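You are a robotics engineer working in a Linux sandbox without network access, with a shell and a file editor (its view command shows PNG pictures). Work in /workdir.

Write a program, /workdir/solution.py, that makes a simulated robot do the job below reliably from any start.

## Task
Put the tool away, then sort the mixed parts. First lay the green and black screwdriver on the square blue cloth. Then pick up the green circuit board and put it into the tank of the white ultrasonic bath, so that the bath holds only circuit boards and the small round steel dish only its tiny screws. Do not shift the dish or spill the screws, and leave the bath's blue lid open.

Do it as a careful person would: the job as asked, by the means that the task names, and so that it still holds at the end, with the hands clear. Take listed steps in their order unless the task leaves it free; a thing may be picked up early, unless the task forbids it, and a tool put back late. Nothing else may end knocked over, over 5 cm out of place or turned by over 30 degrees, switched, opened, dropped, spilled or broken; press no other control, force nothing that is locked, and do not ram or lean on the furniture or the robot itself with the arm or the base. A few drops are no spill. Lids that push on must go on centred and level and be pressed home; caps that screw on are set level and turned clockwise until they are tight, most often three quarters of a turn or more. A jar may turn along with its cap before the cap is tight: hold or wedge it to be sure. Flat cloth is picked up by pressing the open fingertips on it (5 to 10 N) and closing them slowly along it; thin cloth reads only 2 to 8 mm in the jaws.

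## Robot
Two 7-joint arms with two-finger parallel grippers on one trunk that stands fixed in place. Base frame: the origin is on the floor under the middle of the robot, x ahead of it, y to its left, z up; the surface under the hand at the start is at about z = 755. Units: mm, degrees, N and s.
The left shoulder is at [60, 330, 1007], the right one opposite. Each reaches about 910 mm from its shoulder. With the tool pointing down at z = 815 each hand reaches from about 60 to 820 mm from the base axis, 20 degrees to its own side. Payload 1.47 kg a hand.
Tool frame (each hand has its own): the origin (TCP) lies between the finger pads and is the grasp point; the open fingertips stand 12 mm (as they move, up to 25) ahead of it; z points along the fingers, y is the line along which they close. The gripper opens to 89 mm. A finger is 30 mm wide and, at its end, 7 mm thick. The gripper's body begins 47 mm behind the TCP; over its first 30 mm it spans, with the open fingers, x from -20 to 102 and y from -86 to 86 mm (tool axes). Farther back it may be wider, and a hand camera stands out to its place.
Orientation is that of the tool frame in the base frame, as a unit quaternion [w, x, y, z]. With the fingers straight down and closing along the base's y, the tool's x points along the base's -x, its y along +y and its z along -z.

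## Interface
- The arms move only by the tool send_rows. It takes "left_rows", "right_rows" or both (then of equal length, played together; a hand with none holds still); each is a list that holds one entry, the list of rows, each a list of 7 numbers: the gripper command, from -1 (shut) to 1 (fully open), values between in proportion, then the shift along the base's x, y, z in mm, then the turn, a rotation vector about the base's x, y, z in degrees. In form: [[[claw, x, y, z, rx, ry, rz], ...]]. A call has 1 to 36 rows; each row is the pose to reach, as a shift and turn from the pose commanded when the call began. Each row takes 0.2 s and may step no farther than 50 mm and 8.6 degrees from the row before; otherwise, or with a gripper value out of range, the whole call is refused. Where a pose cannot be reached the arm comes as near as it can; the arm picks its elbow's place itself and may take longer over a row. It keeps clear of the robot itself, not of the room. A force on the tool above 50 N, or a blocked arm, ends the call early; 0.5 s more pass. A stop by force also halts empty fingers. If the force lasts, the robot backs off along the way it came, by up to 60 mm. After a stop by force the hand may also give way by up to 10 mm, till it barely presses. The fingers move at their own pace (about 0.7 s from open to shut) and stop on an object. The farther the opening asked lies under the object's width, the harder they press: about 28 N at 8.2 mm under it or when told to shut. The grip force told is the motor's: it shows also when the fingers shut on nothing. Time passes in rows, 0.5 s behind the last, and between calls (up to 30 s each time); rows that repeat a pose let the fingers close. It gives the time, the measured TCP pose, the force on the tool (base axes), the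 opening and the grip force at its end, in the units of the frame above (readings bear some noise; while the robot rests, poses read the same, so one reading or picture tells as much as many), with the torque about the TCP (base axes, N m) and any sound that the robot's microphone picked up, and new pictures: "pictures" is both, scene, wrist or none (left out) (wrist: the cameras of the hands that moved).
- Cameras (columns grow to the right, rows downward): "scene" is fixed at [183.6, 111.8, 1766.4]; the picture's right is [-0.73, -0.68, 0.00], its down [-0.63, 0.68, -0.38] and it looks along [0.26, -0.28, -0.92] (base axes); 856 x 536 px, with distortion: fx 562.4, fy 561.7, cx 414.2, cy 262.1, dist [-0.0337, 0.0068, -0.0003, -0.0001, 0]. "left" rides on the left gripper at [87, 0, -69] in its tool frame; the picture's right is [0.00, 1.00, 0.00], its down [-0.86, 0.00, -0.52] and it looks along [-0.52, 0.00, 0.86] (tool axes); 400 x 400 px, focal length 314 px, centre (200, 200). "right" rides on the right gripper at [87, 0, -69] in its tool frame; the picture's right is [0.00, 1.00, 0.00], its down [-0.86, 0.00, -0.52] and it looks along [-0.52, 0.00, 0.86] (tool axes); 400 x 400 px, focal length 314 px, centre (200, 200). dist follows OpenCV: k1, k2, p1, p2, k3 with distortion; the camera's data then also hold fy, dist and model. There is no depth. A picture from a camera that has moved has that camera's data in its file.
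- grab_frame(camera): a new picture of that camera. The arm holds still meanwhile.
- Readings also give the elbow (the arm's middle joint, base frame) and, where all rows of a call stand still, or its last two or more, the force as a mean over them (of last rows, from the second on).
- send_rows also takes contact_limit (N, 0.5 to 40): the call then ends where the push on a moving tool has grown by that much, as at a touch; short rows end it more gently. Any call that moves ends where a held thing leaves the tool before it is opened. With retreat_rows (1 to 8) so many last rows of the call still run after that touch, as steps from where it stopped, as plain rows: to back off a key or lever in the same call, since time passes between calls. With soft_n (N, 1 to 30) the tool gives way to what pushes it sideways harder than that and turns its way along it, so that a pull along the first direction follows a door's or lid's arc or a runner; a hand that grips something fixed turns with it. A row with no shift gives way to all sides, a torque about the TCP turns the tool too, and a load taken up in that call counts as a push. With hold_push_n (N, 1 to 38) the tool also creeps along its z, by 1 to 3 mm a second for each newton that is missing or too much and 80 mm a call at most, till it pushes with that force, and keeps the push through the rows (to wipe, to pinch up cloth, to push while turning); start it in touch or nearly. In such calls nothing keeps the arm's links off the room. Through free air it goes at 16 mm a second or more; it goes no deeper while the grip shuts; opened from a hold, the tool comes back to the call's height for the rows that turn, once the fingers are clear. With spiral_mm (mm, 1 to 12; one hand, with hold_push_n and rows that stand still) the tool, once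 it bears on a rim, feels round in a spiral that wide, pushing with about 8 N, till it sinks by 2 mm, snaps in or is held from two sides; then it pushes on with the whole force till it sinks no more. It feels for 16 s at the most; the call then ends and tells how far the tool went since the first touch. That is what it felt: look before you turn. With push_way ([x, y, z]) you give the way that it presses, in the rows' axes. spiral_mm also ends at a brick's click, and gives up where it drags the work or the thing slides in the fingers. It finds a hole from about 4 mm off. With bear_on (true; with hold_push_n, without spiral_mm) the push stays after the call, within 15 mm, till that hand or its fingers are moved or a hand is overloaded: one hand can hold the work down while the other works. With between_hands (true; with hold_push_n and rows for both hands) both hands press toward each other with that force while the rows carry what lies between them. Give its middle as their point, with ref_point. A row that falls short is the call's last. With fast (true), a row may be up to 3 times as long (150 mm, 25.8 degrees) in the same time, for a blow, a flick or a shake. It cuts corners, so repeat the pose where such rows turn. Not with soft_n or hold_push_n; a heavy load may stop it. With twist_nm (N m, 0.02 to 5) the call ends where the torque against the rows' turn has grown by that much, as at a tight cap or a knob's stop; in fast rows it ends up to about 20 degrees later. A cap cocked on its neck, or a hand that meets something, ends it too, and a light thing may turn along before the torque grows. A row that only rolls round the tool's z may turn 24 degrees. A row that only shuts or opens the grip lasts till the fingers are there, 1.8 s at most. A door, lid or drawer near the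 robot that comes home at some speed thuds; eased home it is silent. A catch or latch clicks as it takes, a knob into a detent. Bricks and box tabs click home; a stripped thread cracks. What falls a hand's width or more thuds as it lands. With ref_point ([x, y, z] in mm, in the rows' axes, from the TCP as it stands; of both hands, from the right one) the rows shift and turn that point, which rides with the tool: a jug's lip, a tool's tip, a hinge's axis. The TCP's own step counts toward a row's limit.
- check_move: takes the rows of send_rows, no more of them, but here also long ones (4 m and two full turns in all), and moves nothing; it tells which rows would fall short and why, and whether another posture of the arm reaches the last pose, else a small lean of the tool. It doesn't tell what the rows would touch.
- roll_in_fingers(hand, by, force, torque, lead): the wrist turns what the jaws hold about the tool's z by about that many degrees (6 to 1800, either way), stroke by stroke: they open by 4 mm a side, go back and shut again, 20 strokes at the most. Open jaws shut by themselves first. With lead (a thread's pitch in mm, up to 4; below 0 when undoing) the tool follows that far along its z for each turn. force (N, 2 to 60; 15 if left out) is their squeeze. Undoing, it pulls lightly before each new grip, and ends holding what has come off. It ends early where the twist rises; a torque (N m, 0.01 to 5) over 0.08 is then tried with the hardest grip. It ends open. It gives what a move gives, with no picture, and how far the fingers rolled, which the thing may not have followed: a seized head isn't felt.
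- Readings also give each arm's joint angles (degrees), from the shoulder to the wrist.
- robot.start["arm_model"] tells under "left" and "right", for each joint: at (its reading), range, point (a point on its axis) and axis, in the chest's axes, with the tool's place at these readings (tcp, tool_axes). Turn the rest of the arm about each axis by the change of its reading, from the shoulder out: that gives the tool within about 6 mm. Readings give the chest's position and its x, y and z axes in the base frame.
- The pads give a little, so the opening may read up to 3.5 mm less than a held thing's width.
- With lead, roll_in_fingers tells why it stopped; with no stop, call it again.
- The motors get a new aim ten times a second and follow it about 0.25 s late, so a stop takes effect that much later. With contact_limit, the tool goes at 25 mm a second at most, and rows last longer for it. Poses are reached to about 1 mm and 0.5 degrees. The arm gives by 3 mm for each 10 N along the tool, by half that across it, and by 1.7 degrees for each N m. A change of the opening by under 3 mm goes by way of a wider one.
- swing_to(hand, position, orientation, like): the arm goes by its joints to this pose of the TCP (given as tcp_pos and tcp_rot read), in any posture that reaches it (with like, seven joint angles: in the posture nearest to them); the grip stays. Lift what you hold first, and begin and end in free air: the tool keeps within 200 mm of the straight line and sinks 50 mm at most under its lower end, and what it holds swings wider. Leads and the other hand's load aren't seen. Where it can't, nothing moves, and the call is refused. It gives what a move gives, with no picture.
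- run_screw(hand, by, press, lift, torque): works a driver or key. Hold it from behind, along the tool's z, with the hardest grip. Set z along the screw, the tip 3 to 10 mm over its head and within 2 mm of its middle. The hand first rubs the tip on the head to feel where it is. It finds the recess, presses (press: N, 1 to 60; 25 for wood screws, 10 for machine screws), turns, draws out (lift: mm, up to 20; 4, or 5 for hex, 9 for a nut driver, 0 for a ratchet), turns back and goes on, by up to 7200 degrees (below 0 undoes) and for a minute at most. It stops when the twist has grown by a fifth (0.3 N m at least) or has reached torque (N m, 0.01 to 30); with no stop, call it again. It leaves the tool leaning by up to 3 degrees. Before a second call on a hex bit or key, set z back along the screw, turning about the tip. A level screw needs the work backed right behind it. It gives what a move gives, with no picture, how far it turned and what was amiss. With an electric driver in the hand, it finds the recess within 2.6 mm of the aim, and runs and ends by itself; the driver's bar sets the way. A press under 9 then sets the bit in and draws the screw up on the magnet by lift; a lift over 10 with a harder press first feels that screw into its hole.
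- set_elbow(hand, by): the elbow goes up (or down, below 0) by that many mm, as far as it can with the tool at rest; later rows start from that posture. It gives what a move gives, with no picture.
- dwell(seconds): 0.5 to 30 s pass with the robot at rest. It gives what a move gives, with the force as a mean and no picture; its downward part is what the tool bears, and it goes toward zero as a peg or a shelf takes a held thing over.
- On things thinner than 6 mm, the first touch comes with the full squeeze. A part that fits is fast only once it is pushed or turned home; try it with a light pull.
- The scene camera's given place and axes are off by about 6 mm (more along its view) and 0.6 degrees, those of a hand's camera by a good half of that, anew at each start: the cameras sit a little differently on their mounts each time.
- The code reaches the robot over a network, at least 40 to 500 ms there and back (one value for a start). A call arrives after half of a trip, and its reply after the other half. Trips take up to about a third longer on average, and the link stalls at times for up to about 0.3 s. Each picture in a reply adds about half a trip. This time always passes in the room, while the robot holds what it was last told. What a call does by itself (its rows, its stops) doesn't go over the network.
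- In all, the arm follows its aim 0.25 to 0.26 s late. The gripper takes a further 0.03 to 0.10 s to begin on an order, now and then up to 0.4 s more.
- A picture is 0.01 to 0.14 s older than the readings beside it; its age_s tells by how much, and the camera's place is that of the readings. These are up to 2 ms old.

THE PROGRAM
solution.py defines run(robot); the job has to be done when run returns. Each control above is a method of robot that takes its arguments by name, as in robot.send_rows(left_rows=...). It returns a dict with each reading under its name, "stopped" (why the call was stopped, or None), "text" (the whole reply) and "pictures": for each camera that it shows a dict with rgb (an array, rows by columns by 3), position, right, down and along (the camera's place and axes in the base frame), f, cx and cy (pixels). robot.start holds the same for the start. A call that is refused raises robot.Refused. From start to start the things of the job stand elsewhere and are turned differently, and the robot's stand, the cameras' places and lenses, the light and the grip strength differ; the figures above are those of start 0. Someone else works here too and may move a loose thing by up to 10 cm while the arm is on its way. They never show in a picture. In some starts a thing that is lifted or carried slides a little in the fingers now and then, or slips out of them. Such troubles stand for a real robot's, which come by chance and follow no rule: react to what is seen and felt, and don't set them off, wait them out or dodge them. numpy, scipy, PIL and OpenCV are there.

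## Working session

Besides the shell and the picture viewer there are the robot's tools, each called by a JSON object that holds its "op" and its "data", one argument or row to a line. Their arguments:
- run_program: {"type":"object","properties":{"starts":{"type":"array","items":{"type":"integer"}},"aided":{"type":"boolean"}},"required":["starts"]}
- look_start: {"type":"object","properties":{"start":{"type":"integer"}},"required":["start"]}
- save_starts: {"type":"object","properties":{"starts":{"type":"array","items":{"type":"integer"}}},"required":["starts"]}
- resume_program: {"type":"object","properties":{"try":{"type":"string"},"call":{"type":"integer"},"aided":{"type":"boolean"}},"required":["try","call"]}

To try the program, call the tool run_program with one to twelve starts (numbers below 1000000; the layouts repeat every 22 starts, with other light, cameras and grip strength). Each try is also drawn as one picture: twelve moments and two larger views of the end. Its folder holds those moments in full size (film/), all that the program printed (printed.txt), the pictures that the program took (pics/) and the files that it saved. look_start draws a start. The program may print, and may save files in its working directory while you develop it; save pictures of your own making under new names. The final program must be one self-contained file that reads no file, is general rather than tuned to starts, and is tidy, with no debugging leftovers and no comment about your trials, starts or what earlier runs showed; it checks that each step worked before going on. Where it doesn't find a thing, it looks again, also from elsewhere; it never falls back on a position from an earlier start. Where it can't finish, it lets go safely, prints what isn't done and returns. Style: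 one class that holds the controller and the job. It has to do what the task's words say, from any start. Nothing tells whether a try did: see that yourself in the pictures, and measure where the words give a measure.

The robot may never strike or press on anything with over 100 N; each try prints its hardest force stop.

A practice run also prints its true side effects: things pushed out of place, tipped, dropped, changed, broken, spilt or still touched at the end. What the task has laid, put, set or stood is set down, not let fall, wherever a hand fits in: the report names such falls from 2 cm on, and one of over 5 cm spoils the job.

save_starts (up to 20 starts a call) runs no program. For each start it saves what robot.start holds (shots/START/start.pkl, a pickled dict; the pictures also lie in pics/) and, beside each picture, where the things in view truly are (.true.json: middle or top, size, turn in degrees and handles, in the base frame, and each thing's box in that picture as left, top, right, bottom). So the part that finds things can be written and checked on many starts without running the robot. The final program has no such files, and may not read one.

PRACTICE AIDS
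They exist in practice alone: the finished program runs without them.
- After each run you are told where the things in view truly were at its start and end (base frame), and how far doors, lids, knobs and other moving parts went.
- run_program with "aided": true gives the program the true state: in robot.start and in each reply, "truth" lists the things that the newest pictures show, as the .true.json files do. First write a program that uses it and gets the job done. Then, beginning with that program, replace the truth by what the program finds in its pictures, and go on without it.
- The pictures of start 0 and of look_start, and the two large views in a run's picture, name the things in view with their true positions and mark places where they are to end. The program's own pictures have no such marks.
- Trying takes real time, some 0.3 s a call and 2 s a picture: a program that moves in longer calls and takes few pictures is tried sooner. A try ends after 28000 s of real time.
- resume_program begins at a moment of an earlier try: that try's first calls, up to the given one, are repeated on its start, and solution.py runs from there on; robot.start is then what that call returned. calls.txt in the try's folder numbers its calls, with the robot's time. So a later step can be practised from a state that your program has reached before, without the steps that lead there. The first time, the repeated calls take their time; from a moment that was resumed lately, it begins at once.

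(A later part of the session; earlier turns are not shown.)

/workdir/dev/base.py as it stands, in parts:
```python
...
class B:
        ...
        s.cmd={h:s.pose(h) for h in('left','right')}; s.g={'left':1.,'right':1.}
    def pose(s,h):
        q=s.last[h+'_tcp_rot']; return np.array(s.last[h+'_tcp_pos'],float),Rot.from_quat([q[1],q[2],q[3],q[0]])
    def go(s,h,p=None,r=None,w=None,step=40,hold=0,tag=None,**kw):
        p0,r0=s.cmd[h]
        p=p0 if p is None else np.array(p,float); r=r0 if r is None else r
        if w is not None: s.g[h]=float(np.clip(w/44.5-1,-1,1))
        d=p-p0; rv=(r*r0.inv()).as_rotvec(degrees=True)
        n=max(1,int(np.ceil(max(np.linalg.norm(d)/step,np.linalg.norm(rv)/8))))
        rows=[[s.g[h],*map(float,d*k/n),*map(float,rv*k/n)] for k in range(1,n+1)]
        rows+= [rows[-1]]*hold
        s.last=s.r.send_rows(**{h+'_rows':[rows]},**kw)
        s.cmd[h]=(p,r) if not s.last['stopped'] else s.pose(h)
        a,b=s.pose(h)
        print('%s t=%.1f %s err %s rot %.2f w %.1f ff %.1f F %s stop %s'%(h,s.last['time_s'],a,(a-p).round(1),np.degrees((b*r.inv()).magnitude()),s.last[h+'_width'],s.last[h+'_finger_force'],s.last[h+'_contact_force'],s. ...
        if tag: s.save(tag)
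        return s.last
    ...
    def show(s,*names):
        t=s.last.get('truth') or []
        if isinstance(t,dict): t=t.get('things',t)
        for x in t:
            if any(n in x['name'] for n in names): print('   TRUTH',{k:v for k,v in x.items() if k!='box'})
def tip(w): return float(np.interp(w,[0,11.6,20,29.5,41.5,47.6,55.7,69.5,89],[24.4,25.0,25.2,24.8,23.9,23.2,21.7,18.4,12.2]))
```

{"op": "run_program", "data": {
  "starts": [44,45,46,47,48,49],
  "aided": true
}}

```text
start 44: the program ran to its end; ended at 58 s after 26 calls; force stops 0; side effects: none; picture: runs/006_start44/film.png
truly, at the start (base frame, mm): green precision screwdriver middle [310.0, -201.0, 761.0], turned 60.0 degrees; blue cleaning cloth middle [572.0, -157.0, 756.0]; green circuit board middle [432.0, 35.0, 772.0], turned 141.0 degrees; ultrasonic bath middle [750.0, -90.0, 810.0], turned -90.0 degrees; blue bottle cap middle [595.0, -285.0, 938.0], turned -90.0 degrees; distilled water bottle middle [595.0, -285.0, 849.0], turned -90.0 degrees; yellow mask brush middle [513.0, -319.0, 758.0], turned -92.0 degrees; steel screw dish middle [430.0, 30.0, 763.0], turned 90.0 degrees; solder mask tin middle [560.0, -380.0, 764.0], turned -90.0 degrees; uv start button middle [750.0, -390.0, 895.0], slid to -0.0 (shut 0.0, open 2.0); bath start button middle [682.0, -145.0, 809.0], slid to -0.0 (shut 0.0, open 2.0); test button middle [550.0, 140.0, 775.0], slid to -0.0 (shut 0.0, open 2.0)
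truly, at the end (base frame, mm): green precision screwdriver middle [573.0, -157.0, 762.0], turned 135.0 degrees; blue cleaning cloth middle [572.0, -157.0, 756.0]; green circuit board middle [747.0, -104.0, 812.0], turned 91.0 degrees; ultrasonic bath middle [750.0, -90.0, 810.0], turned -90.0 degrees; bath lid middle [835.0, -90.0, 934.0], turned to 105.0 degrees (shut 0.0, open 105.0); bath start button middle [682.0, -145.0, 809.0], slid to -0.0 (shut 0.0, open 2.0); blue circuit board middle [750.0, -55.0, 810.0], turned 90.0 degrees; blue bottle cap middle [595.0, -285.0, 938.0], turned -90.0 degrees; distilled water bottle middle [595.0, -285.0, 849.0], turned -90.0 degrees; heat switch middle [672.0, 74.0, 790.0], turned to -12.0 degrees (shut -12.0, open 12.0); uv curing lamp middle [750.0, -320.0, 825.0], turned -90.0 degrees; uv start button middle [750.0, -390.0, 895.0], slid to -0.0 (shut 0.0, open 2.0); ultrasonic bath plug middle [1004.0, -90.0, 870.0], turned -90.0 degrees; screen warming plate middle [750.0, 140.0, 798.0], turned -90.0 degrees; battery tester middle [570.0, 100.0, 782.0], turned -90.0 degrees; test button middle [550.0, 140.0, 775.0], slid to -0.0 (shut 0.0, open 2.0)
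truly, parts that move: uv start button slides from 0 (shut) to 2 (open) mm: -0 at the start, -0 to -0 on the way, -0 at the end; bath start button slides from 0 (shut) to 2 (open) mm: -0 at the start, -0 to -0 on the way, -0 at the end; test button slides from 0 (shut) to 2 (open) mm: -0 at the start, -0 to -0 on the way, -0 at the end; press lid turns from 0 (shut) to 110 (open) degrees: -4 at the start, -4 to -4 on the way, -4 at the end; top bench pedestal drawer slides from 0 (shut) to 455 (open) mm: 0 at the start, 0 to 0 on the way, 0 at the end; heat switch turns from -12 (shut) to 12 (open) degrees: -12 at the start, -12 to -12 on the way, -12 at the end; bath lid turns from 0 (shut) to 105 (open) degrees: 105 at the start, 105 to 105 on the way, 105 at the end
3] stop None
right t=13.7 [ 303.4 -213.9  781.1] err [ 0.4 -0.8  0.2] rot 0.11 w 12.0 ff 28.2 F [-0.1, -0.1, 0.3] stop None
right t=14.9 [ 303.6 -213.6  812.4] err [ 0.6 -0.5  1.5] rot 0.11 w 12.0 ff 27.8 F [-0.4, 0.9, 0.2] stop None
right t=18.1 [ 581.1 -166.9  812.1] err [-0.8 -0.   2.1] rot 0.26 w 12.0 ff 28.2 F [-0.7, -0.4, -0.2] stop None
right t=21.9 [ 582.3 -167.1  782. ] err [ 0.4 -0.2 12. ] rot 0.31 w 12.0 ff 27.7 F [0.6, 0.1, 1.5] stop stopped in row 16 (right hand): the force on the tool changed by as much as was asked; the commanded pose now lies on the row's line, as far along as the tool got
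right t=23.8 [ 582.3 -167.1  782. ] err [ 0.   0.  -0.5] rot 0.00 w 17.9 ff 0.0 F [0.3, 0.5, 0.0] stop None
right t=25.9 [ 582.1 -166.5  860.2] err [0.2 0.4 0.2] rot 0.00 w 17.9 ff 0.1 F [-0.2, -0.1, 0.3] stop None
right t=29.5 [449.1  55.5 880.6] err [-1.   0.6  0.6] rot 0.14 w 77.8 ff 0.1 F [0.1, -0.2, -0.7] stop None
right t=30.9 [447.7  55.4 810.9] err [-2.4  0.5  0.9] rot 0.27 w 77.8 ff 0.0 F [-0.5, 0.1, 1.1] stop None
right t=33.5 [449.5  55.8 781.1] err [-0.6  0.9 -0.1] rot 0.14 w 77.8 ff 0.1 F [0.8, 0.1, 0.2] stop None
right t=34.7 [449.8  54.7 781.2] err [-1.   0.8 -0.1] rot 0.14 w 77.8 ff 0.0 F [-0.8, 0.2, -0.1] stop None
right t=36.2 [449.9  54.7 781.4] err [-0.9  0.8  0.1] rot 0.14 w 61.8 ff 27.7 F [0.3, -1.5, 0.8] stop None
right t=37.6 [449.8  54.5 796.7] err [-1.   0.6  0.4] rot 0.14 w 61.8 ff 28.2 F [0.0, 0.3, 0.7] stop None
right t=39.9 [579.6 -29.6 810.1] err [-0.4  0.4  0.1] rot 0.49 w 61.8 ff 28.4 F [-0.7, -1.0, -0.5] stop None
right t=42.1 [ 655.8 -104.7  924.6] err [ 0.8 -0.7 -0.4] rot 0.26 w 61.8 ff 27.4 F [-0.6, 0.6, -0.5] stop None
right t=43.9 [ 750.9 -104.   916.1] err [0.9 0.  1.1] rot 0.26 w 61.8 ff 27.9 F [-0.4, -0.3, -0.7] stop None
right t=46.6 [ 765.1 -104.1  865.6] err [ 0.1 -0.1  0.6] rot 0.26 w 61.8 ff 27.7 F [-0.4, 0.7, -0.6] stop None
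right t=50.9 [ 764.7 -103.5  841.2] err [-0.3  0.5 16.2] rot 0.20 w 61.8 ff 27.6 F [0.0, -0.9, 0.8] stop stopped in row 18 (right hand): the force on the tool changed by as much as was asked; the commanded pose now lies on the row's line, as far along as the tool got
right t=52.3 [ 764.7 -103.4  841.2] err [0.  0.1 0. ] rot 0.16 w 66.8 ff 0.1 F [0.0, -0.3, 0.0] stop None
right t=56.2 [ 738.6 -104.8  919.4] err [-1.4 -0.8 -0.6] rot 0.00 w 66.8 ff 0.0 F [0.2, -0.6, -0.8] stop None
right t=57.5 [ 704.7 -104.9 1000.9] err [-0.3 -0.9  0.9] rot 0.00 w 66.8 ff 0.1 F [-0.1, 1.2, -0.5] stop None

start 45: the program ran to its end; ended at 65 s after 25 calls; force stops 0; side effects: none; picture: runs/006_start45/film.png
truly, at the start (base frame, mm): green precision screwdriver middle [442.0, -189.0, 761.0], turned 88.0 degrees; blue cleaning cloth middle [622.0, -107.0, 756.0]; green circuit board middle [482.0, 85.0, 772.0], turned 141.0 degrees; ultrasonic bath middle [800.0, -40.0, 810.0], turned -90.0 degrees; steel screw dish middle [480.0, 80.0, 763.0], turned 90.0 degrees; blue bottle cap middle [645.0, -235.0, 938.0], turned -90.0 degrees; test button middle [600.0, 190.0, 775.0], slid to -0.0 (shut 0.0, open 2.0); battery tester middle [620.0, 150.0, 782.0], turned -90.0 degrees; wireless charging pad middle [630.0, 300.0, 770.0], turned -90.0 degrees; distilled water bottle middle [645.0, -235.0, 849.0], turned -90.0 degrees
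truly, at the end (base frame, mm): green precision screwdriver middle [623.0, -107.0, 762.0], turned 135.0 degrees; blue cleaning cloth middle [623.0, -107.0, 756.0]; green circuit board middle [797.0, -54.0, 812.0], turned 92.0 degrees; ultrasonic bath middle [800.0, -40.0, 810.0], turned -90.0 degrees; bath lid middle [885.0, -40.0, 934.0], turned to 105.0 degrees (shut 0.0, open 105.0); blue circuit board middle [800.0, -5.0, 810.0], turned 90.0 degrees; blue bottle cap middle [645.0, -235.0, 938.0], turned -90.0 degrees; distilled water bottle middle [645.0, -235.0, 849.0], turned -90.0 degrees; heat switch middle [722.0, 124.0, 790.0], turned to -12.0 degrees (shut -12.0, open 12.0); uv curing lamp middle [800.0, -270.0, 825.0], turned -90.0 degrees; ultrasonic bath plug middle [1054.0, -40.0, 870.0], turned -90.0 degrees; screen warming plate middle [800.0, 190.0, 798.0], turned -90.0 degrees; battery tester middle [620.0, 150.0, 782.0], turned -90.0 degrees; test button middle [600.0, 190.0, 775.0], slid to -0.0 (shut 0.0, open 2.0); yellow mask brush middle [563.0, -269.0, 758.0], turned -92.0 degrees; uv curing lamp cord middle [979.0, -266.0, 774.0]
truly, parts that move: test button slides from 0 (shut) to 2 (open) mm: -0 at the start, -0 to -0 on the way, -0 at the end; press lid turns from 0 (shut) to 110 (open) degrees: -4 at the start, -4 to -4 on the way, -4 at the end; bath start button slides from 0 (shut) to 2 (open) mm: -0 at the start, -0 to -0 on the way, -0 at the end; uv start button slides from 0 (shut) to 2 (open) mm: -0 at the start, -0 to -0 on the way, -0 at the end; top bench pedestal drawer slides from 0 (shut) to 455 (open) mm: 0 at the start, 0 to 0 on the way, 0 at the end; heat switch turns from -12 (shut) to 12 (open) degrees: -12 at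 the start, -12 to -12 on the way, -12 at the end; bath lid turns from 0 (shut) to 105 (open) degrees: 105 at the start, 105 to 105 on the way, 105 at the end
as far along as the tool got
right t=12.4 [ 441.8 -203.1  780.6] err [ 1.4  0.  -0.5] rot 0.00 w 35.8 ff 0.0 F [0.3, -0.3, 0.3] stop None
right t=14.0 [ 441.7 -203.   780.5] err [ 1.3  0.1 -0.6] rot 0.00 w 11.8 ff 28.2 F [-0.2, -0.3, 0.8] stop None
right t=15.4 [ 441.2 -203.   810.8] err [ 0.8  0.1 -0.3] rot 0.00 w 11.8 ff 27.7 F [-0.1, 0.3, -0.6] stop None
right t=18.3 [ 632.7 -117.   808.1] err [ 0.8 -0.1 -1.9] rot 0.21 w 11.8 ff 27.8 F [-0.2, -0.3, -0.8] stop None
right t=22.4 [ 632.9 -117.   781.6] err [ 1.  -0.1 11.6] rot 0.31 w 11.8 ff 28.0 F [0.6, 0.8, 0.4] stop stopped in row 16 (right hand): the force on the tool changed by as much as was asked; the commanded pose now lies on the row's line, as far along as the tool got
right t=29.0 [ 632.9 -117.   781.7] err [ 0.   0.  -0.4] rot 0.00 w 18.0 ff 0.5 F [-0.2, -0.5, 0.4] stop None
right t=31.4 [ 631.3 -117.2  859.8] err [-0.6 -0.3 -0.2] rot 0.00 w 18.0 ff 0.1 F [-0.6, 0.9, 0.9] stop None
right t=35.3 [500.1 105.1 880.2] err [-0.   0.2  0.2] rot 0.37 w 78.0 ff 0.0 F [1.1, 0.1, 0.3] stop None
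right t=36.9 [500.8 105.9 809. ] err [ 0.7  1.  -1. ] rot 0.31 w 78.0 ff 0.1 F [1.4, -0.1, -0.3] stop None
right t=39.7 [499.9 104.8 781.3] err [-0.2 -0.1  0.1] rot 0.31 w 78.0 ff 0.1 F [0.5, 0.6, -0.2] stop None
right t=41.4 [499.9 104.9 781.6] err [-0.2  0.   0.4] rot 0.31 w 61.5 ff 27.7 F [0.4, -0.7, -0.2] stop None
right t=43.0 [499.7 105.8 796.1] err [-0.4  0.9 -0.1] rot 0.31 w 61.5 ff 28.1 F [-0.8, -0.1, -0.4] stop None
right t=45.5 [631.2  19.8 808.9] err [ 1.2 -0.2 -1.1] rot 0.47 w 61.5 ff 28.1 F [0.9, -0.7, 0.5] stop None
right t=47.9 [704.1 -52.4 924.9] err [-0.9  1.6 -0.1] rot 0.27 w 61.5 ff 27.6 F [-0.1, -1.0, 0.7] stop None
right t=49.9 [801.  -54.2 913.8] err [ 1.  -0.2 -1.2] rot 0.17 w 61.5 ff 28.4 F [1.5, 0.5, 0.1] stop None
right t=52.8 [814.9 -52.8 865.8] err [-0.1  1.2  0.8] rot 0.27 w 61.5 ff 27.9 F [0.2, 0.2, 0.4] stop None
right t=57.4 [815.1 -54.2 841.7] err [ 0.1 -0.2 16.7] rot 0.12 w 61.5 ff 28.0 F [-0.1, 0.6, 0.9] stop stopped in row 19 (right hand): the force on the tool changed by as much as was asked; the commanded pose now lies on the row's line, as far along as the tool got
right t=58.8 [815.1 -54.2 841.7] err [0. 0. 0.] rot 0.00 w 67.0 ff 0.1 F [0.0, -0.7, -0.6] stop None
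right t=62.9 [790.9 -54.1 919.3] err [ 0.9 -0.1 -0.7] rot 0.00 w 67.0 ff 0.1 F [0.3, 0.6, -0.1] stop None
right t=65.1 [755.  -54.2 999.1] err [ 0.  -0.2 -0.9] rot 0.00 w 67.0 ff 0.1 F [-0.1, -0.3, -0.4] stop None

start 46: the program ran to its end; ended at 66 s after 26 calls; force stops 0; side effects: none; picture: runs/006_start46/film.png
truly, at the start (base frame, mm): green precision screwdriver middle [437.0, -138.0, 761.0], turned 18.0 degrees; blue cleaning cloth middle [622.0, -57.0, 756.0]; green circuit board middle [482.0, 135.0, 772.0], turned 141.0 degrees; ultrasonic bath middle [800.0, 10.0, 810.0], turned -90.0 degrees; steel screw dish middle [480.0, 130.0, 763.0], turned 90.0 degrees; blue bottle cap middle [645.0, -185.0, 938.0], turned -90.0 degrees; test button middle [600.0, 240.0, 775.0], slid to -0.0 (shut 0.0, open 2.0); battery tester middle [620.0, 200.0, 782.0], turned -90.0 degrees; distilled water bottle middle [645.0, -185.0, 849.0], turned -90.0 degrees
truly, at the end (base frame, mm): green precision screwdriver middle [622.0, -57.0, 762.0], turned -45.0 degrees; blue cleaning cloth middle [622.0, -57.0, 756.0]; green circuit board middle [797.0, -4.0, 812.0], turned 91.0 degrees; ultrasonic bath middle [800.0, 10.0, 810.0], turned -90.0 degrees; bath lid middle [885.0, 10.0, 934.0], turned to 105.0 degrees (shut 0.0, open 105.0); bath start button middle [732.0, -45.0, 809.0], slid to -0.0 (shut 0.0, open 2.0); blue circuit board middle [800.0, 45.0, 810.0], turned 90.0 degrees; blue bottle cap middle [645.0, -185.0, 938.0], turned -90.0 degrees; distilled water bottle middle [645.0, -185.0, 849.0], turned -90.0 degrees; heat switch middle [722.0, 174.0, 790.0], turned to -12.0 degrees (shut -12.0, open 12.0); uv curing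 lamp middle [800.0, -220.0, 825.0], turned -90.0 degrees; uv start button middle [800.0, -290.0, 895.0], slid to -0.0 (shut 0.0, open 2.0); ultrasonic bath plug middle [1054.0, 10.0, 870.0], turned -90.0 degrees; screen warming plate middle [800.0, 240.0, 798.0], turned -90.0 degrees; battery tester middle [620.0, 200.0, 782.0], turned -90.0 degrees; test button middle [600.0, 240.0, 775.0], slid to -0.0 (shut 0.0, open 2.0)
truly, parts that move: test button slides from 0 (shut) to 2 (open) mm: -0 at the start, -0 to -0 on the way, -0 at the end; press lid turns from 0 (shut) to 110 (open) degrees: -4 at the start, -4 to -4 on the way, -4 at the end; bath start button slides from 0 (shut) to 2 (open) mm: -0 at the start, -0 to -0 on the way, -0 at the end; uv start button slides from 0 (shut) to 2 (open) mm: -0 at the start, -0 to -0 on the way, -0 at the end; top bench pedestal drawer slides from 0 (shut) to 455 (open) mm: 0 at the start, 0 to 0 on the way, 0 at the end; heat switch turns from -12 (shut) to 12 (open) degrees: -12 at the start, -12 to -12 on the way, -12 at the end; bath lid turns from 0 (shut) to 105 (open) degrees: 105 at the start, 105 to 105 on the way, 105 at the end
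es on the row's line, as far along as the tool got
right t=14.0 [ 366.8 -160.8  780.5] err [ 0.1 -0.1 -0.5] rot 0.00 w 36.2 ff 0.0 F [0.1, 0.8, 0.0] stop None
right t=15.6 [ 366.8 -160.8  780.4] err [ 0.1 -0.1 -0.6] rot 0.00 w 11.9 ff 27.6 F [0.2, 0.1, 0.4] stop None
right t=17.2 [ 366.6 -161.   811.1] err [-0.1 -0.3  0.1] rot 0.00 w 11.9 ff 27.7 F [0.6, 0.0, 0.5] stop None
right t=20.5 [612.  -47.1 810.1] err [-0.1  0.   0.1] rot 0.37 w 11.9 ff 28.1 F [-0.5, -0.1, 0.5] stop None
right t=24.7 [612.1 -47.1 781.6] err [-0.   0.  11.6] rot 0.21 w 11.9 ff 27.7 F [0.2, -0.4, -0.7] stop stopped in row 16 (right hand): the force on the tool changed by as much as was asked; the commanded pose now lies on the row's line, as far along as the tool got
right t=26.9 [612.1 -47.  781.8] err [ 0.   0.1 -0.3] rot 0.00 w 17.6 ff 0.1 F [0.0, 0.4, 0.4] stop None
right t=29.4 [612.5 -47.2 860.1] err [ 0.4 -0.1  0.1] rot 0.00 w 17.6 ff 0.0 F [-0.6, -0.2, 0.0] stop None
right t=33.4 [499.9 155.2 879.5] err [-0.2  0.3 -0.5] rot 0.38 w 77.4 ff 0.0 F [-0.3, -0.8, -1.1] stop None
right t=35.2 [501.7 154.3 809.3] err [ 1.6 -0.6 -0.7] rot 0.31 w 77.4 ff 0.1 F [0.4, -0.2, 0.7] stop None
right t=38.1 [499.5 155.  781.1] err [-0.6  0.1 -0.1] rot 0.31 w 77.4 ff 0.1 F [0.0, -0.4, -0.3] stop None
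right t=39.7 [499.6 155.  781.2] err [-0.5  0.1  0. ] rot 0.31 w 61.5 ff 27.5 F [0.5, 0.0, 0.5] stop None
right t=41.5 [500.2 155.4 796.1] err [ 0.1  0.5 -0.1] rot 0.31 w 61.5 ff 27.5 F [0.0, 0.4, 0.4] stop None
right t=44.2 [630.1  70.1 810.4] err [0.1 0.1 0.4] rot 0.47 w 61.5 ff 27.3 F [0.2, 0.0, 0.2] stop None
right t=46.7 [705.2  -3.5 925. ] err [0.2 0.5 0. ] rot 0.26 w 61.5 ff 27.7 F [0.2, -0.1, 0.2] stop None
right t=48.9 [799.8  -3.7 913.8] err [-0.2  0.3 -1.2] rot 0.28 w 61.5 ff 28.3 F [-0.4, 0.2, -0.5] stop None
right t=52.1 [814.2  -4.3 866. ] err [-0.8 -0.3  1. ] rot 0.29 w 61.5 ff 27.3 F [-1.1, 0.6, -0.5] stop None
right t=56.7 [815.   -4.  841.3] err [ 0.   0.  16.3] rot 0.26 w 61.5 ff 27.6 F [-1.3, 0.6, 0.6] stop stopped in row 18 (right hand): the force on the tool changed by as much as was asked; the commanded pose now lies on the row's line, as far along as the tool got
right t=58.5 [815.1  -3.9 841.3] err [0.1 0.1 0. ] rot 0.00 w 66.9 ff 0.0 F [0.3, 0.4, -0.3] stop None
right t=62.9 [790.   -3.9 919.9] err [ 0.   0.1 -0.1] rot 0.00 w 66.9 ff 0.0 F [-0.8, -0.8, 1.1] stop None
right t=65.2 [755.9  -3.9 998.9] err [ 0.9  0.1 -1.1] rot 0.00 w 66.9 ff 0.0 F [-0.3, 0.6, 0.6] stop None

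start 47: the program ran to its end; ended at 63 s after 25 calls; force stops 0; side effects: none; picture: runs/006_start47/film.png
truly, at the start (base frame, mm): green precision screwdriver middle [408.0, -345.0, 761.0], turned 98.0 degrees; blue cleaning cloth middle [622.0, -157.0, 756.0]; green circuit board middle [482.0, 35.0, 772.0], turned 141.0 degrees; ultrasonic bath middle [800.0, -90.0, 810.0], turned -90.0 degrees; blue bottle cap middle [645.0, -285.0, 938.0], turned -90.0 degrees; steel screw dish middle [480.0, 30.0, 763.0], turned 90.0 degrees; distilled water bottle middle [645.0, -285.0, 849.0], turned -90.0 degrees; yellow mask brush middle [563.0, -319.0, 758.0], turned -92.0 degrees; test button middle [600.0, 140.0, 775.0], slid to -0.0 (shut 0.0, open 2.0); battery tester middle [620.0, 100.0, 782.0], turned -90.0 degrees; solder mask tin middle [610.0, -380.0, 764.0], turned -90.0 degrees
truly, at the end (base frame, mm): green precision screwdriver middle [622.0, -157.0, 762.0], turned 135.0 degrees; blue cleaning cloth middle [621.0, -157.0, 756.0]; green circuit board middle [798.0, -104.0, 812.0], turned 91.0 degrees; ultrasonic bath middle [800.0, -90.0, 810.0], turned -90.0 degrees; bath lid middle [885.0, -90.0, 934.0], turned to 105.0 degrees (shut 0.0, open 105.0); bath start button middle [732.0, -145.0, 809.0], slid to -0.0 (shut 0.0, open 2.0); blue circuit board middle [801.0, -54.0, 810.0], turned 90.0 degrees; blue bottle cap middle [645.0, -285.0, 938.0], turned -90.0 degrees; distilled water bottle middle [645.0, -285.0, 849.0], turned -90.0 degrees; uv curing lamp middle [800.0, -320.0, 825.0], turned -90.0 degrees; heat switch middle [722.0, 74.0, 790.0], turned to -12.0 degrees (shut -12.0, open 12.0); uv start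 button middle [800.0, -390.0, 895.0], slid to -0.0 (shut 0.0, open 2.0); ultrasonic bath plug middle [1054.0, -90.0, 870.0], turned -90.0 degrees; screen warming plate middle [800.0, 140.0, 798.0], turned -90.0 degrees; battery tester middle [620.0, 100.0, 782.0], turned -90.0 degrees; test button middle [600.0, 140.0, 775.0], slid to -0.0 (shut 0.0, open 2.0)
truly, parts that move: test button slides from 0 (shut) to 2 (open) mm: -0 at the start, -0 to -0 on the way, -0 at the end; press lid turns from 0 (shut) to 110 (open) degrees: -4 at the start, -4 to -4 on the way, -4 at the end; uv start button slides from 0 (shut) to 2 (open) mm: -0 at the start, -0 to -0 on the way, -0 at the end; bath start button slides from 0 (shut) to 2 (open) mm: -0 at the start, -0 to -0 on the way, -0 at the end; top bench pedestal drawer slides from 0 (shut) to 455 (open) mm: 0 at the start, 0 to 0 on the way, 0 at the end; heat switch turns from -12 (shut) to 12 (open) degrees: -12 at the start, -12 to -12 on the way, -12 at the end; bath lid turns from 0 (shut) to 105 (open) degrees: 105 at the start, 105 to 105 on the way, 105 at the end
e tool got
right t=13.2 [ 409.8 -358.7  781.2] err [-0.4 -0.2  0.2] rot 0.11 w 36.5 ff 0.1 F [0.6, -0.6, 0.5] stop None
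right t=14.8 [ 409.9 -358.6  781.2] err [-0.3 -0.1  0.2] rot 0.11 w 12.0 ff 26.5 F [0.0, -0.5, 0.6] stop None
right t=16.4 [ 410.9 -359.1  812.5] err [ 0.7 -0.6  1.5] rot 0.11 w 12.0 ff 27.1 F [-0.6, -0.1, 0.6] stop None
right t=19.9 [ 631.2 -166.8  810.7] err [-0.7  0.1  0.7] rot 0.12 w 12.0 ff 26.6 F [1.2, -0.1, -1.2] stop None
right t=24.1 [ 631.  -167.3  782.1] err [-0.9 -0.4 12.1] rot 0.23 w 12.0 ff 26.7 F [0.7, 0.0, 0.2] stop stopped in row 16 (right hand): the force on the tool changed by as much as was asked; the commanded pose now lies on the row's line, as far along as the tool got
right t=26.3 [ 631.1 -167.3  782.2] err [ 0.1  0.  -0.4] rot 0.00 w 18.3 ff 0.0 F [-0.7, 0.2, 0.2] stop None
right t=28.8 [ 631.7 -166.2  860.2] err [-0.2  0.7  0.2] rot 0.11 w 18.3 ff 0.0 F [-1.2, -0.4, 0.4] stop None
right t=32.7 [501.9  53.5 878.6] err [ 1.8 -1.4 -1.4] rot 0.14 w 78.1 ff 0.2 F [-0.4, 0.8, 0.1] stop None
right t=34.5 [503.2  54.  808.8] err [ 3.1 -0.9 -1.2] rot 0.47 w 78.1 ff 0.1 F [0.2, 0.1, -1.2] stop None
right t=37.4 [500.   54.6 781.9] err [-0.1 -0.3  0.7] rot 0.47 w 78.1 ff 0.0 F [0.3, 0.9, -0.1] stop None
right t=39.0 [500.   54.7 782.1] err [-0.1 -0.2  0.9] rot 0.45 w 61.8 ff 27.5 F [0.8, 0.6, 0.4] stop None
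right t=40.8 [501.3  54.  795.1] err [ 1.2 -0.9 -1.1] rot 0.47 w 61.8 ff 27.1 F [0.4, -0.5, -0.7] stop None
right t=43.5 [630.7 -30.1 808.6] err [ 0.7 -0.1 -1.4] rot 0.43 w 61.8 ff 27.2 F [0.0, -0.5, 0.1] stop None
right t=46.0 [ 705.9 -103.2  925.3] err [0.9 0.8 0.3] rot 0.38 w 61.8 ff 26.9 F [0.0, 0.5, 0.0] stop None
right t=48.2 [ 801.6 -104.8  914.9] err [ 1.6 -0.8 -0.1] rot 0.29 w 61.8 ff 26.7 F [0.0, -0.5, -0.7] stop None
right t=51.2 [ 815.8 -105.   864.8] err [ 0.8 -1.  -0.2] rot 0.26 w 61.8 ff 26.6 F [0.5, 0.4, -0.6] stop None
right t=55.6 [ 815.6 -104.   842.3] err [ 0.6  0.  17.3] rot 0.36 w 61.8 ff 27.2 F [0.3, -0.5, -0.1] stop stopped in row 17 (right hand): the force on the tool changed by as much as was asked; the commanded pose now lies on the row's line, as far along as the tool got
right t=57.3 [ 815.8 -104.   842.4] err [0.2 0.  0.1] rot 0.11 w 66.7 ff 0.1 F [-0.4, -0.1, -0.3] stop None
right t=61.5 [ 789.  -104.2  920.8] err [-1.  -0.2  0.8] rot 0.20 w 66.7 ff 0.1 F [-1.0, 0.5, 0.7] stop None
right t=63.2 [ 754.4 -105.2  997.9] err [-0.6 -1.2 -2.1] rot 0.11 w 66.7 ff 0.0 F [-0.1, -0.1, 0.0] stop None

start 48: the program ran to its end; ended at 64 s after 26 calls; force stops 0; side effects: none; picture: runs/006_start48/film.png
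truly, at the start (base frame, mm): green precision screwdriver middle [364.0, -317.0, 761.0], turned -79.0 degrees; blue cleaning cloth middle [622.0, -157.0, 756.0]; green circuit board middle [482.0, 35.0, 772.0], turned 141.0 degrees; ultrasonic bath middle [800.0, -90.0, 810.0], turned -90.0 degrees; blue bottle cap middle [645.0, -285.0, 938.0], turned -90.0 degrees; distilled water bottle middle [645.0, -285.0, 849.0], turned -90.0 degrees; yellow mask brush middle [563.0, -319.0, 758.0], turned -92.0 degrees; steel screw dish middle [480.0, 30.0, 763.0], turned 90.0 degrees; solder mask tin middle [610.0, -380.0, 764.0], turned -90.0 degrees
truly, at the end (base frame, mm): green precision screwdriver middle [623.0, -157.0, 762.0], turned -45.0 degrees; blue cleaning cloth middle [621.0, -157.0, 756.0]; green circuit board middle [797.0, -105.0, 812.0], turned 90.0 degrees; ultrasonic bath middle [800.0, -90.0, 810.0], turned -90.0 degrees; bath lid middle [885.0, -90.0, 934.0], turned to 105.0 degrees (shut 0.0, open 105.0); bath start button middle [732.0, -145.0, 809.0], slid to -0.0 (shut 0.0, open 2.0); blue circuit board middle [800.0, -55.0, 810.0], turned 90.0 degrees; distilled water bottle middle [645.0, -285.0, 849.0], turned -90.0 degrees; heat switch middle [722.0, 74.0, 790.0], turned to -12.0 degrees (shut -12.0, open 12.0); uv curing lamp middle [800.0, -320.0, 825.0], turned -90.0 degrees; uv start button middle [800.0, -390.0, 895.0], slid to -0.0 (shut 0.0, open 2.0); ultrasonic bath plug middle [1054.0, -90.0, 870.0], turned -90.0 degrees; screen warming plate middle [800.0, 140.0, 798.0], turned -90.0 degrees; battery tester middle [620.0, 100.0, 782.0], turned -90.0 degrees; test button middle [600.0, 140.0, 775.0], slid to -0.0 (shut 0.0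, open 2.0); yellow mask brush middle [563.0, -319.0, 758.0], turned -92.0 degrees
truly, parts that move: press lid turns from 0 (shut) to 110 (open) degrees: -4 at the start, -4 to -4 on the way, -4 at the end; bath start button slides from 0 (shut) to 2 (open) mm: -0 at the start, -0 to -0 on the way, -0 at the end; top bench pedestal drawer slides from 0 (shut) to 455 (open) mm: 0 at the start, 0 to 0 on the way, 0 at the end; uv start button slides from 0 (shut) to 2 (open) mm: -0 at the start, -0 to -0 on the way, -0 at the end; heat switch turns from -12 (shut) to 12 (open) degrees: -12 at the start, -12 to -12 on the way, -12 at the end; test button slides from 0 (shut) to 2 (open) mm: -0 at the start, -0 to -0 on the way, -0 at the end; bath lid turns from 0 (shut) to 105 (open) degrees: 105 at the start, 105 to 105 on the way, 105 at the end
e tool got
right t=14.5 [ 455.2 -315.4  780.5] err [ 0.1  0.2 -0.4] rot 0.00 w 36.0 ff 0.0 F [0.0, -0.3, -0.6] stop None
right t=15.9 [ 455.2 -315.5  780.5] err [ 0.1  0.1 -0.4] rot 0.00 w 12.3 ff 27.6 F [0.0, -0.6, -0.1] stop None
right t=17.2 [ 455.  -314.7  810.3] err [-0.1  0.9 -0.6] rot 0.00 w 12.3 ff 28.2 F [-0.5, 0.4, -0.8] stop None
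right t=20.7 [ 611.6 -148.3  808.9] err [-0.5 -1.2 -1.1] rot 0.18 w 12.3 ff 28.0 F [0.0, 0.0, 0.4] stop None
right t=24.5 [ 611.9 -147.4  781.7] err [-0.2 -0.3 11.7] rot 0.26 w 12.3 ff 28.0 F [0.0, -0.1, 0.1] stop stopped in row 16 (right hand): the force on the tool changed by as much as was asked; the commanded pose now lies on the row's line, as far along as the tool got
right t=30.9 [ 611.9 -147.4  781.8] err [ 0.   0.  -0.4] rot 0.00 w 17.7 ff 0.4 F [-1.0, -0.3, -0.2] stop None
right t=33.2 [ 612.7 -148.7  861. ] err [ 0.6 -1.6  1. ] rot 0.00 w 17.7 ff 0.0 F [-0.6, -0.3, -0.6] stop None
right t=36.9 [500.7  56.2 879.3] err [ 0.6  1.3 -0.7] rot 0.14 w 78.0 ff 0.0 F [-0.6, -0.7, -0.4] stop None
right t=38.3 [500.3  55.5 808.4] err [ 0.2  0.6 -1.6] rot 0.14 w 78.0 ff 0.1 F [-0.2, 1.0, 0.3] stop None
right t=41.0 [499.7  54.8 780.7] err [-0.4 -0.1 -0.5] rot 0.14 w 78.0 ff 0.2 F [-0.7, -0.3, -0.1] stop None
right t=42.4 [499.7  54.8 780.8] err [-0.4 -0.1 -0.4] rot 0.14 w 61.7 ff 27.8 F [0.4, 0.1, 0.2] stop None
right t=43.9 [500.2  55.  795.5] err [ 0.1  0.1 -0.7] rot 0.14 w 61.7 ff 27.9 F [-0.2, 0.3, 0.3] stop None
right t=46.1 [628.8 -31.  810.6] err [-1.2 -1.   0.6] rot 0.16 w 61.7 ff 28.1 F [0.2, -0.2, -0.7] stop None
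right t=48.4 [ 704.8 -103.6  925.9] err [-0.2  0.4  0.9] rot 0.16 w 61.7 ff 27.8 F [-0.2, 0.3, -1.2] stop None
right t=50.3 [ 800.1 -104.   914.2] err [ 0.1  0.  -0.8] rot 0.34 w 61.7 ff 27.5 F [-0.4, -0.8, 0.0] stop None
right t=53.0 [ 814.1 -103.8  863.7] err [-0.9  0.2 -1.3] rot 0.34 w 61.7 ff 27.8 F [0.3, 0.0, 0.0] stop None
right t=57.2 [ 814.2 -104.2  841. ] err [-0.8 -0.2 16. ] rot 0.19 w 61.7 ff 27.3 F [-0.7, -0.1, 0.5] stop stopped in row 18 (right hand): the force on the tool changed by as much as was asked; the commanded pose now lies on the row's line, as far along as the tool got
right t=58.9 [ 814.2 -104.2  841. ] err [0. 0. 0.] rot 0.00 w 66.9 ff 0.0 F [1.1, 0.0, 0.1] stop None
right t=62.9 [ 790.2 -102.8  920.5] err [0.2 1.2 0.5] rot 0.00 w 66.9 ff 0.2 F [-1.0, -0.5, 0.6] stop None
right t=64.3 [ 756.6 -103.4 1000.9] err [1.6 0.6 0.9] rot 0.00 w 66.9 ff 0.0 F [-0.2, 0.0, 0.6] stop None

start 49: the program ran to its end; ended at 55 s after 25 calls; force stops 0; side effects: none; picture: runs/006_start49/film.png
truly, at the start (base frame, mm): green precision screwdriver middle [415.0, -253.0, 761.0], turned -90.0 degrees; blue cleaning cloth middle [622.0, -107.0, 756.0]; green circuit board middle [482.0, 85.0, 772.0], turned 141.0 degrees; ultrasonic bath middle [800.0, -40.0, 810.0], turned -90.0 degrees; blue bottle cap middle [645.0, -235.0, 938.0], turned -90.0 degrees; steel screw dish middle [480.0, 80.0, 763.0], turned 90.0 degrees; distilled water bottle middle [645.0, -235.0, 849.0], turned -90.0 degrees; test button middle [600.0, 190.0, 775.0], slid to -0.0 (shut 0.0, open 2.0); yellow mask brush middle [563.0, -269.0, 758.0], turned -92.0 degrees; battery tester middle [620.0, 150.0, 782.0], turned -90.0 degrees; solder mask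 tin middle [610.0, -330.0, 764.0], turned -90.0 degrees; wireless charging pad middle [630.0, 300.0, 770.0], turned -90.0 degrees
truly, at the end (base frame, mm): green precision screwdriver middle [622.0, -106.0, 762.0], turned -45.0 degrees; blue cleaning cloth middle [622.0, -107.0, 756.0]; green circuit board middle [797.0, -55.0, 812.0], turned 91.0 degrees; ultrasonic bath middle [800.0, -40.0, 810.0], turned -90.0 degrees; bath lid middle [885.0, -40.0, 934.0], turned to 105.0 degrees (shut 0.0, open 105.0); blue circuit board middle [800.0, -5.0, 810.0], turned 90.0 degrees; blue bottle cap middle [645.0, -235.0, 938.0], turned -90.0 degrees; distilled water bottle middle [645.0, -235.0, 849.0], turned -90.0 degrees; heat switch middle [722.0, 124.0, 790.0], turned to -12.0 degrees (shut -12.0, open 12.0); uv curing lamp middle [800.0, -270.0, 825.0], turned -90.0 degrees; uv start button middle [800.0, -340.0, 895.0], slid to -0.0 (shut 0.0, open 2.0); ultrasonic bath plug middle [1054.0, -40.0, 870.0], turned -90.0 degrees; screen warming plate middle [800.0, 190.0, 798.0], turned -90.0 degrees; ultrasonic bath cord middle [978.0, -36.0, 774.0]; battery tester middle [620.0, 150.0, 782.0], turned -90.0 degrees; test button middle [600.0, 190.0, 775.0], slid to -0.0 (shut 0.0, open 2.0)
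truly, parts that move: test button slides from 0 (shut) to 2 (open) mm: -0 at the start, -0 to -0 on the way, -0 at the end; press lid turns from 0 (shut) to 110 (open) degrees: -4 at the start, -4 to -4 on the way, -4 at the end; uv start button slides from 0 (shut) to 2 (open) mm: -0 at the start, -0 to -0 on the way, -0 at the end; top bench pedestal drawer slides from 0 (shut) to 455 (open) mm: 0 at the start, 0 to 0 on the way, 0 at the end; heat switch turns from -12 (shut) to 12 (open) degrees: -12 at the start, -12 to -12 on the way, -12 at the end; bath lid turns from 0 (shut) to 105 (open) degrees: 105 at the start, 105 to 105 on the way, 105 at the end; bath start button slides from 0 (shut) to 2 (open) mm: -0 at the start, -0 to -0 on the way, -0 at the end
ow's line, as far along as the tool got
right t=11.4 [ 415.1 -238.7  781.5] err [-0.3  0.   0.5] rot 0.00 w 36.1 ff 0.1 F [-1.2, 0.6, -0.9] stop None
right t=12.8 [ 415.1 -238.7  781.5] err [-0.3  0.   0.5] rot 0.00 w 12.0 ff 23.6 F [-0.4, 0.3, -0.2] stop None
right t=14.0 [ 414.9 -239.4  811.1] err [-0.5 -0.7  0.1] rot 0.00 w 12.0 ff 23.9 F [-0.5, -0.1, -0.1] stop None
right t=16.9 [610.8 -97.8 810.1] err [-1.3 -0.7  0.1] rot 0.33 w 12.0 ff 24.2 F [-0.8, -0.3, -0.4] stop None
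right t=20.7 [611.2 -96.8 782.2] err [-0.9  0.3 12.2] rot 0.33 w 12.0 ff 23.6 F [0.1, -0.3, 0.8] stop stopped in row 16 (right hand): the force on the tool changed by as much as was asked; the commanded pose now lies on the row's line, as far along as the tool got
right t=22.5 [612.3 -97.3 782.4] err [ 1.1 -0.5 -0.3] rot 0.00 w 18.1 ff 0.0 F [0.4, -0.5, -0.9] stop None
right t=24.7 [612.2 -98.1 859.9] err [ 0.1 -1.  -0.1] rot 0.00 w 18.1 ff 0.1 F [0.0, 0.0, -1.3] stop None
right t=28.4 [501.1 104.  879.5] err [ 1.  -0.9 -0.5] rot 0.27 w 78.0 ff 0.0 F [0.0, 1.1, -0.8] stop None
right t=29.8 [501.5 105.2 810.9] err [1.4 0.3 0.9] rot 0.27 w 78.0 ff 0.0 F [0.1, 0.0, 0.1] stop None
right t=32.5 [500.2 104.2 781.1] err [ 0.1 -0.7 -0.1] rot 0.27 w 78.0 ff 0.0 F [0.3, 0.0, 0.5] stop None
right t=33.9 [500.2 104.4 781.5] err [ 0.1 -0.5  0.3] rot 0.27 w 61.8 ff 23.6 F [0.2, 0.4, 1.7] stop None
right t=35.3 [500.1 103.7 795.5] err [-0.  -1.2 -0.7] rot 0.27 w 61.8 ff 24.1 F [-0.1, -0.9, 1.2] stop None
right t=37.5 [630.   20.4 809.8] err [ 0.   0.4 -0.2] rot 0.11 w 61.8 ff 23.8 F [-0.5, 0.4, -0.7] stop None
right t=39.8 [704.5 -55.3 926.9] err [-0.5 -1.3  1.9] rot 0.32 w 61.8 ff 24.1 F [-0.1, -0.3, -0.7] stop None
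right t=41.7 [799.6 -55.  915. ] err [-0.4 -1.   0. ] rot 0.40 w 61.8 ff 24.1 F [-0.4, 0.3, 0.1] stop None
right t=44.4 [814.9 -55.4 864.1] err [-0.1 -1.4 -0.9] rot 0.38 w 61.8 ff 23.3 F [-0.1, -0.8, -0.9] stop None
right t=48.5 [815.2 -55.1 841.6] err [ 0.2 -1.1 16.6] rot 0.38 w 61.8 ff 24.3 F [-0.1, 0.2, -0.2] stop stopped in row 17 (right hand): the force on the tool changed by as much as was asked; the commanded pose now lies on the row's line, as far along as the tool got
right t=50.0 [815.2 -55.1 841.6] err [0. 0. 0.] rot 0.00 w 67.0 ff 0.1 F [-0.5, -0.1, 0.6] stop None
right t=53.9 [790.1 -54.  920.3] err [0.1 0.  0.3] rot 0.12 w 67.0 ff 0.0 F [-0.3, -0.2, 0.3] stop None
right t=55.3 [ 754.8  -53.7 1001.5] err [-0.2  0.3  1.5] rot 0.11 w 67.0 ff 0.0 F [-0.1, 0.4, 0.6] stop None
```

```bash
cd /workdir; grep -h -E "MOVED|LOST" runs/006*/log.txt | cut -c1-200; cut -c1-110 runs/006_start46/log.txt; for f in runs/006*/log.txt; do grep -o "rel (\[[^]]*\]" $f | tr -d ' ' | sed 's/rel(//' | tr '\n' ' '; echo; done
sed -i "s/^        print('%s t=/        s.log('%s t=/" dev/base.py solution.py
python3 - <<'E'
for f in ('dev/base.py','solution.py'):
    t=open(f).read()
    t=t.replace("    def pose(s,h):","    def log(s,*a): open('moves.txt','a').write(' '.join(map(str,a))+'\\n')\n    def pose(s,h):").replace("print('   TRUTH'","s.log('   TRUTH'")
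    open(f,'w').write(t)
E
cp solution.py dev/aided1.py
```

```text
MOVED 1 [437.0, -138.0, 761.0] [380.0, -156.0, 761.0] 18.0
MOVED 1 [364.0, -317.0, 761.0] [444.0, -324.0, 761.0] -142.0
MOVED 1 [437.0, -138.0, 761.0] [380.0, -156.0, 761.0] 18.0
   preci [ 367. -161.  780.] w 11.9 rel ([-13.7, -0.5, 19.4], 7) 
   preci [ 367. -161.  811.] w 11.9 rel ([-14.0, -0.3, 19.1], 7) 
   preci [612. -47. 810.] w 11.9 rel ([-14.1, -0.0, 19.1], 7) 
   preci [612. -47. 782.] w 11.9 rel ([-14.0, 0.0, 19.6], 7) stopped in row 16 (right hand): the force on the 
rel {'name': 'green precision screwdriver', 'centre': [622.0, -57.0, 762.0], 'size': [127.0, 12.0, 12.0], 'yaw
rel {'name': 'green precision screwdriver', 'centre': [622.0, -57.0, 762.0], 'size': [127.0, 12.0, 12.0], 'yaw
   circu [500. 155. 781.] w 61.5 rel ([26.8, -0.2, 9.2], 0) 
   circu [500. 155. 796.] w 61.5 rel ([27.5, 0.0, 9.1], 0) 
[480.0, 130.0, 763.0]
   circu [630.  70. 810.] w 61.5 rel ([27.1, 0.1, 9.3], 0) 
   circu [705.  -4. 925.] w 61.5 rel ([27.7, -0.4, 9.1], 28) 
   circu [800.  -4. 914.] w 61.5 rel ([27.2, -0.2, 9.1], 28) 
   circu [814.  -4. 866.] w 61.5 rel ([26.8, 0.4, 9.5], 28) 
   circu [815.  -4. 841.] w 61.5 rel ([27.7, 0.1, 9.4], 28) stopped in row 18 (right hand): the force on the t
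[0.3, 0.4, -0.3]
{'name': 'green circuit board', 'centre': [797.0, -4.0, 812.0], 'size': [62.0, 42.0, 3.0], 'yaw': 91.0, 'tilt'
[14.9,0.0,20.1] [14.6,0.0,20.4] [14.2,-0.1,20.1] [14.5,-0.1,20.0] [27.5,-0.5,9.4] [27.3,-0.4,9.7] [27.6,-0.2,9.1] [27.1,-0.2,9.0] [27.5,0.1,9.3] [27.0,0.2,10.2] [27.3,-0.4,9.5] 
[14.0,-0.2,19.5] [14.0,0.3,19.8] [14.0,0.2,19.1] [14.1,-0.0,19.6] [26.9,0.1,9.6] [27.5,-0.6,10.0] [27.2,0.4,10.0] [27.2,-0.6,10.3] [27.9,0.2,9.8] [27.8,-0.2,9.8] [27.1,0.2,10.2] 
[-13.7,-0.5,19.4] [-14.0,-0.3,19.1] [-14.1,-0.0,19.1] [-14.0,0.0,19.6] [26.8,-0.2,9.2] [27.5,0.0,9.1] [27.1,0.1,9.3] [27.7,-0.4,9.1] [27.2,-0.2,9.1] [26.8,0.4,9.5] [27.7,0.1,9.4] 
[13.7,-0.1,20.2] [14.2,-0.0,20.5] [14.1,-0.3,19.7] [13.6,-0.5,20.2] [27.6,-0.3,10.1] [27.2,0.4,10.0] [27.8,0.2,10.4] [27.6,0.3,9.4] [27.6,-0.1,10.1] [27.7,0.1,9.9] [27.8,0.1,10.5] 
[-14.1,-0.2,18.5] [-14.4,0.6,19.3] [-14.2,0.4,18.9] [-13.9,0.3,18.7] [26.7,-0.1,8.8] [27.2,0.1,9.5] [26.8,0.0,8.6] [27.3,-0.3,9.2] [27.7,0.2,9.3] [26.6,-0.0,9.4] [26.8,0.3,9.6] 
[-14.3,-0.1,20.5] [-14.6,0.1,20.1] [-14.5,-0.0,20.0] [-14.2,-0.3,20.1] [27.5,-0.1,9.4] [26.9,0.2,9.4] [27.0,0.6,9.8] [27.5,0.5,10.2] [27.7,0.0,10.0] [27.1,0.4,10.5] [27.2,0.1,9.9] 
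```

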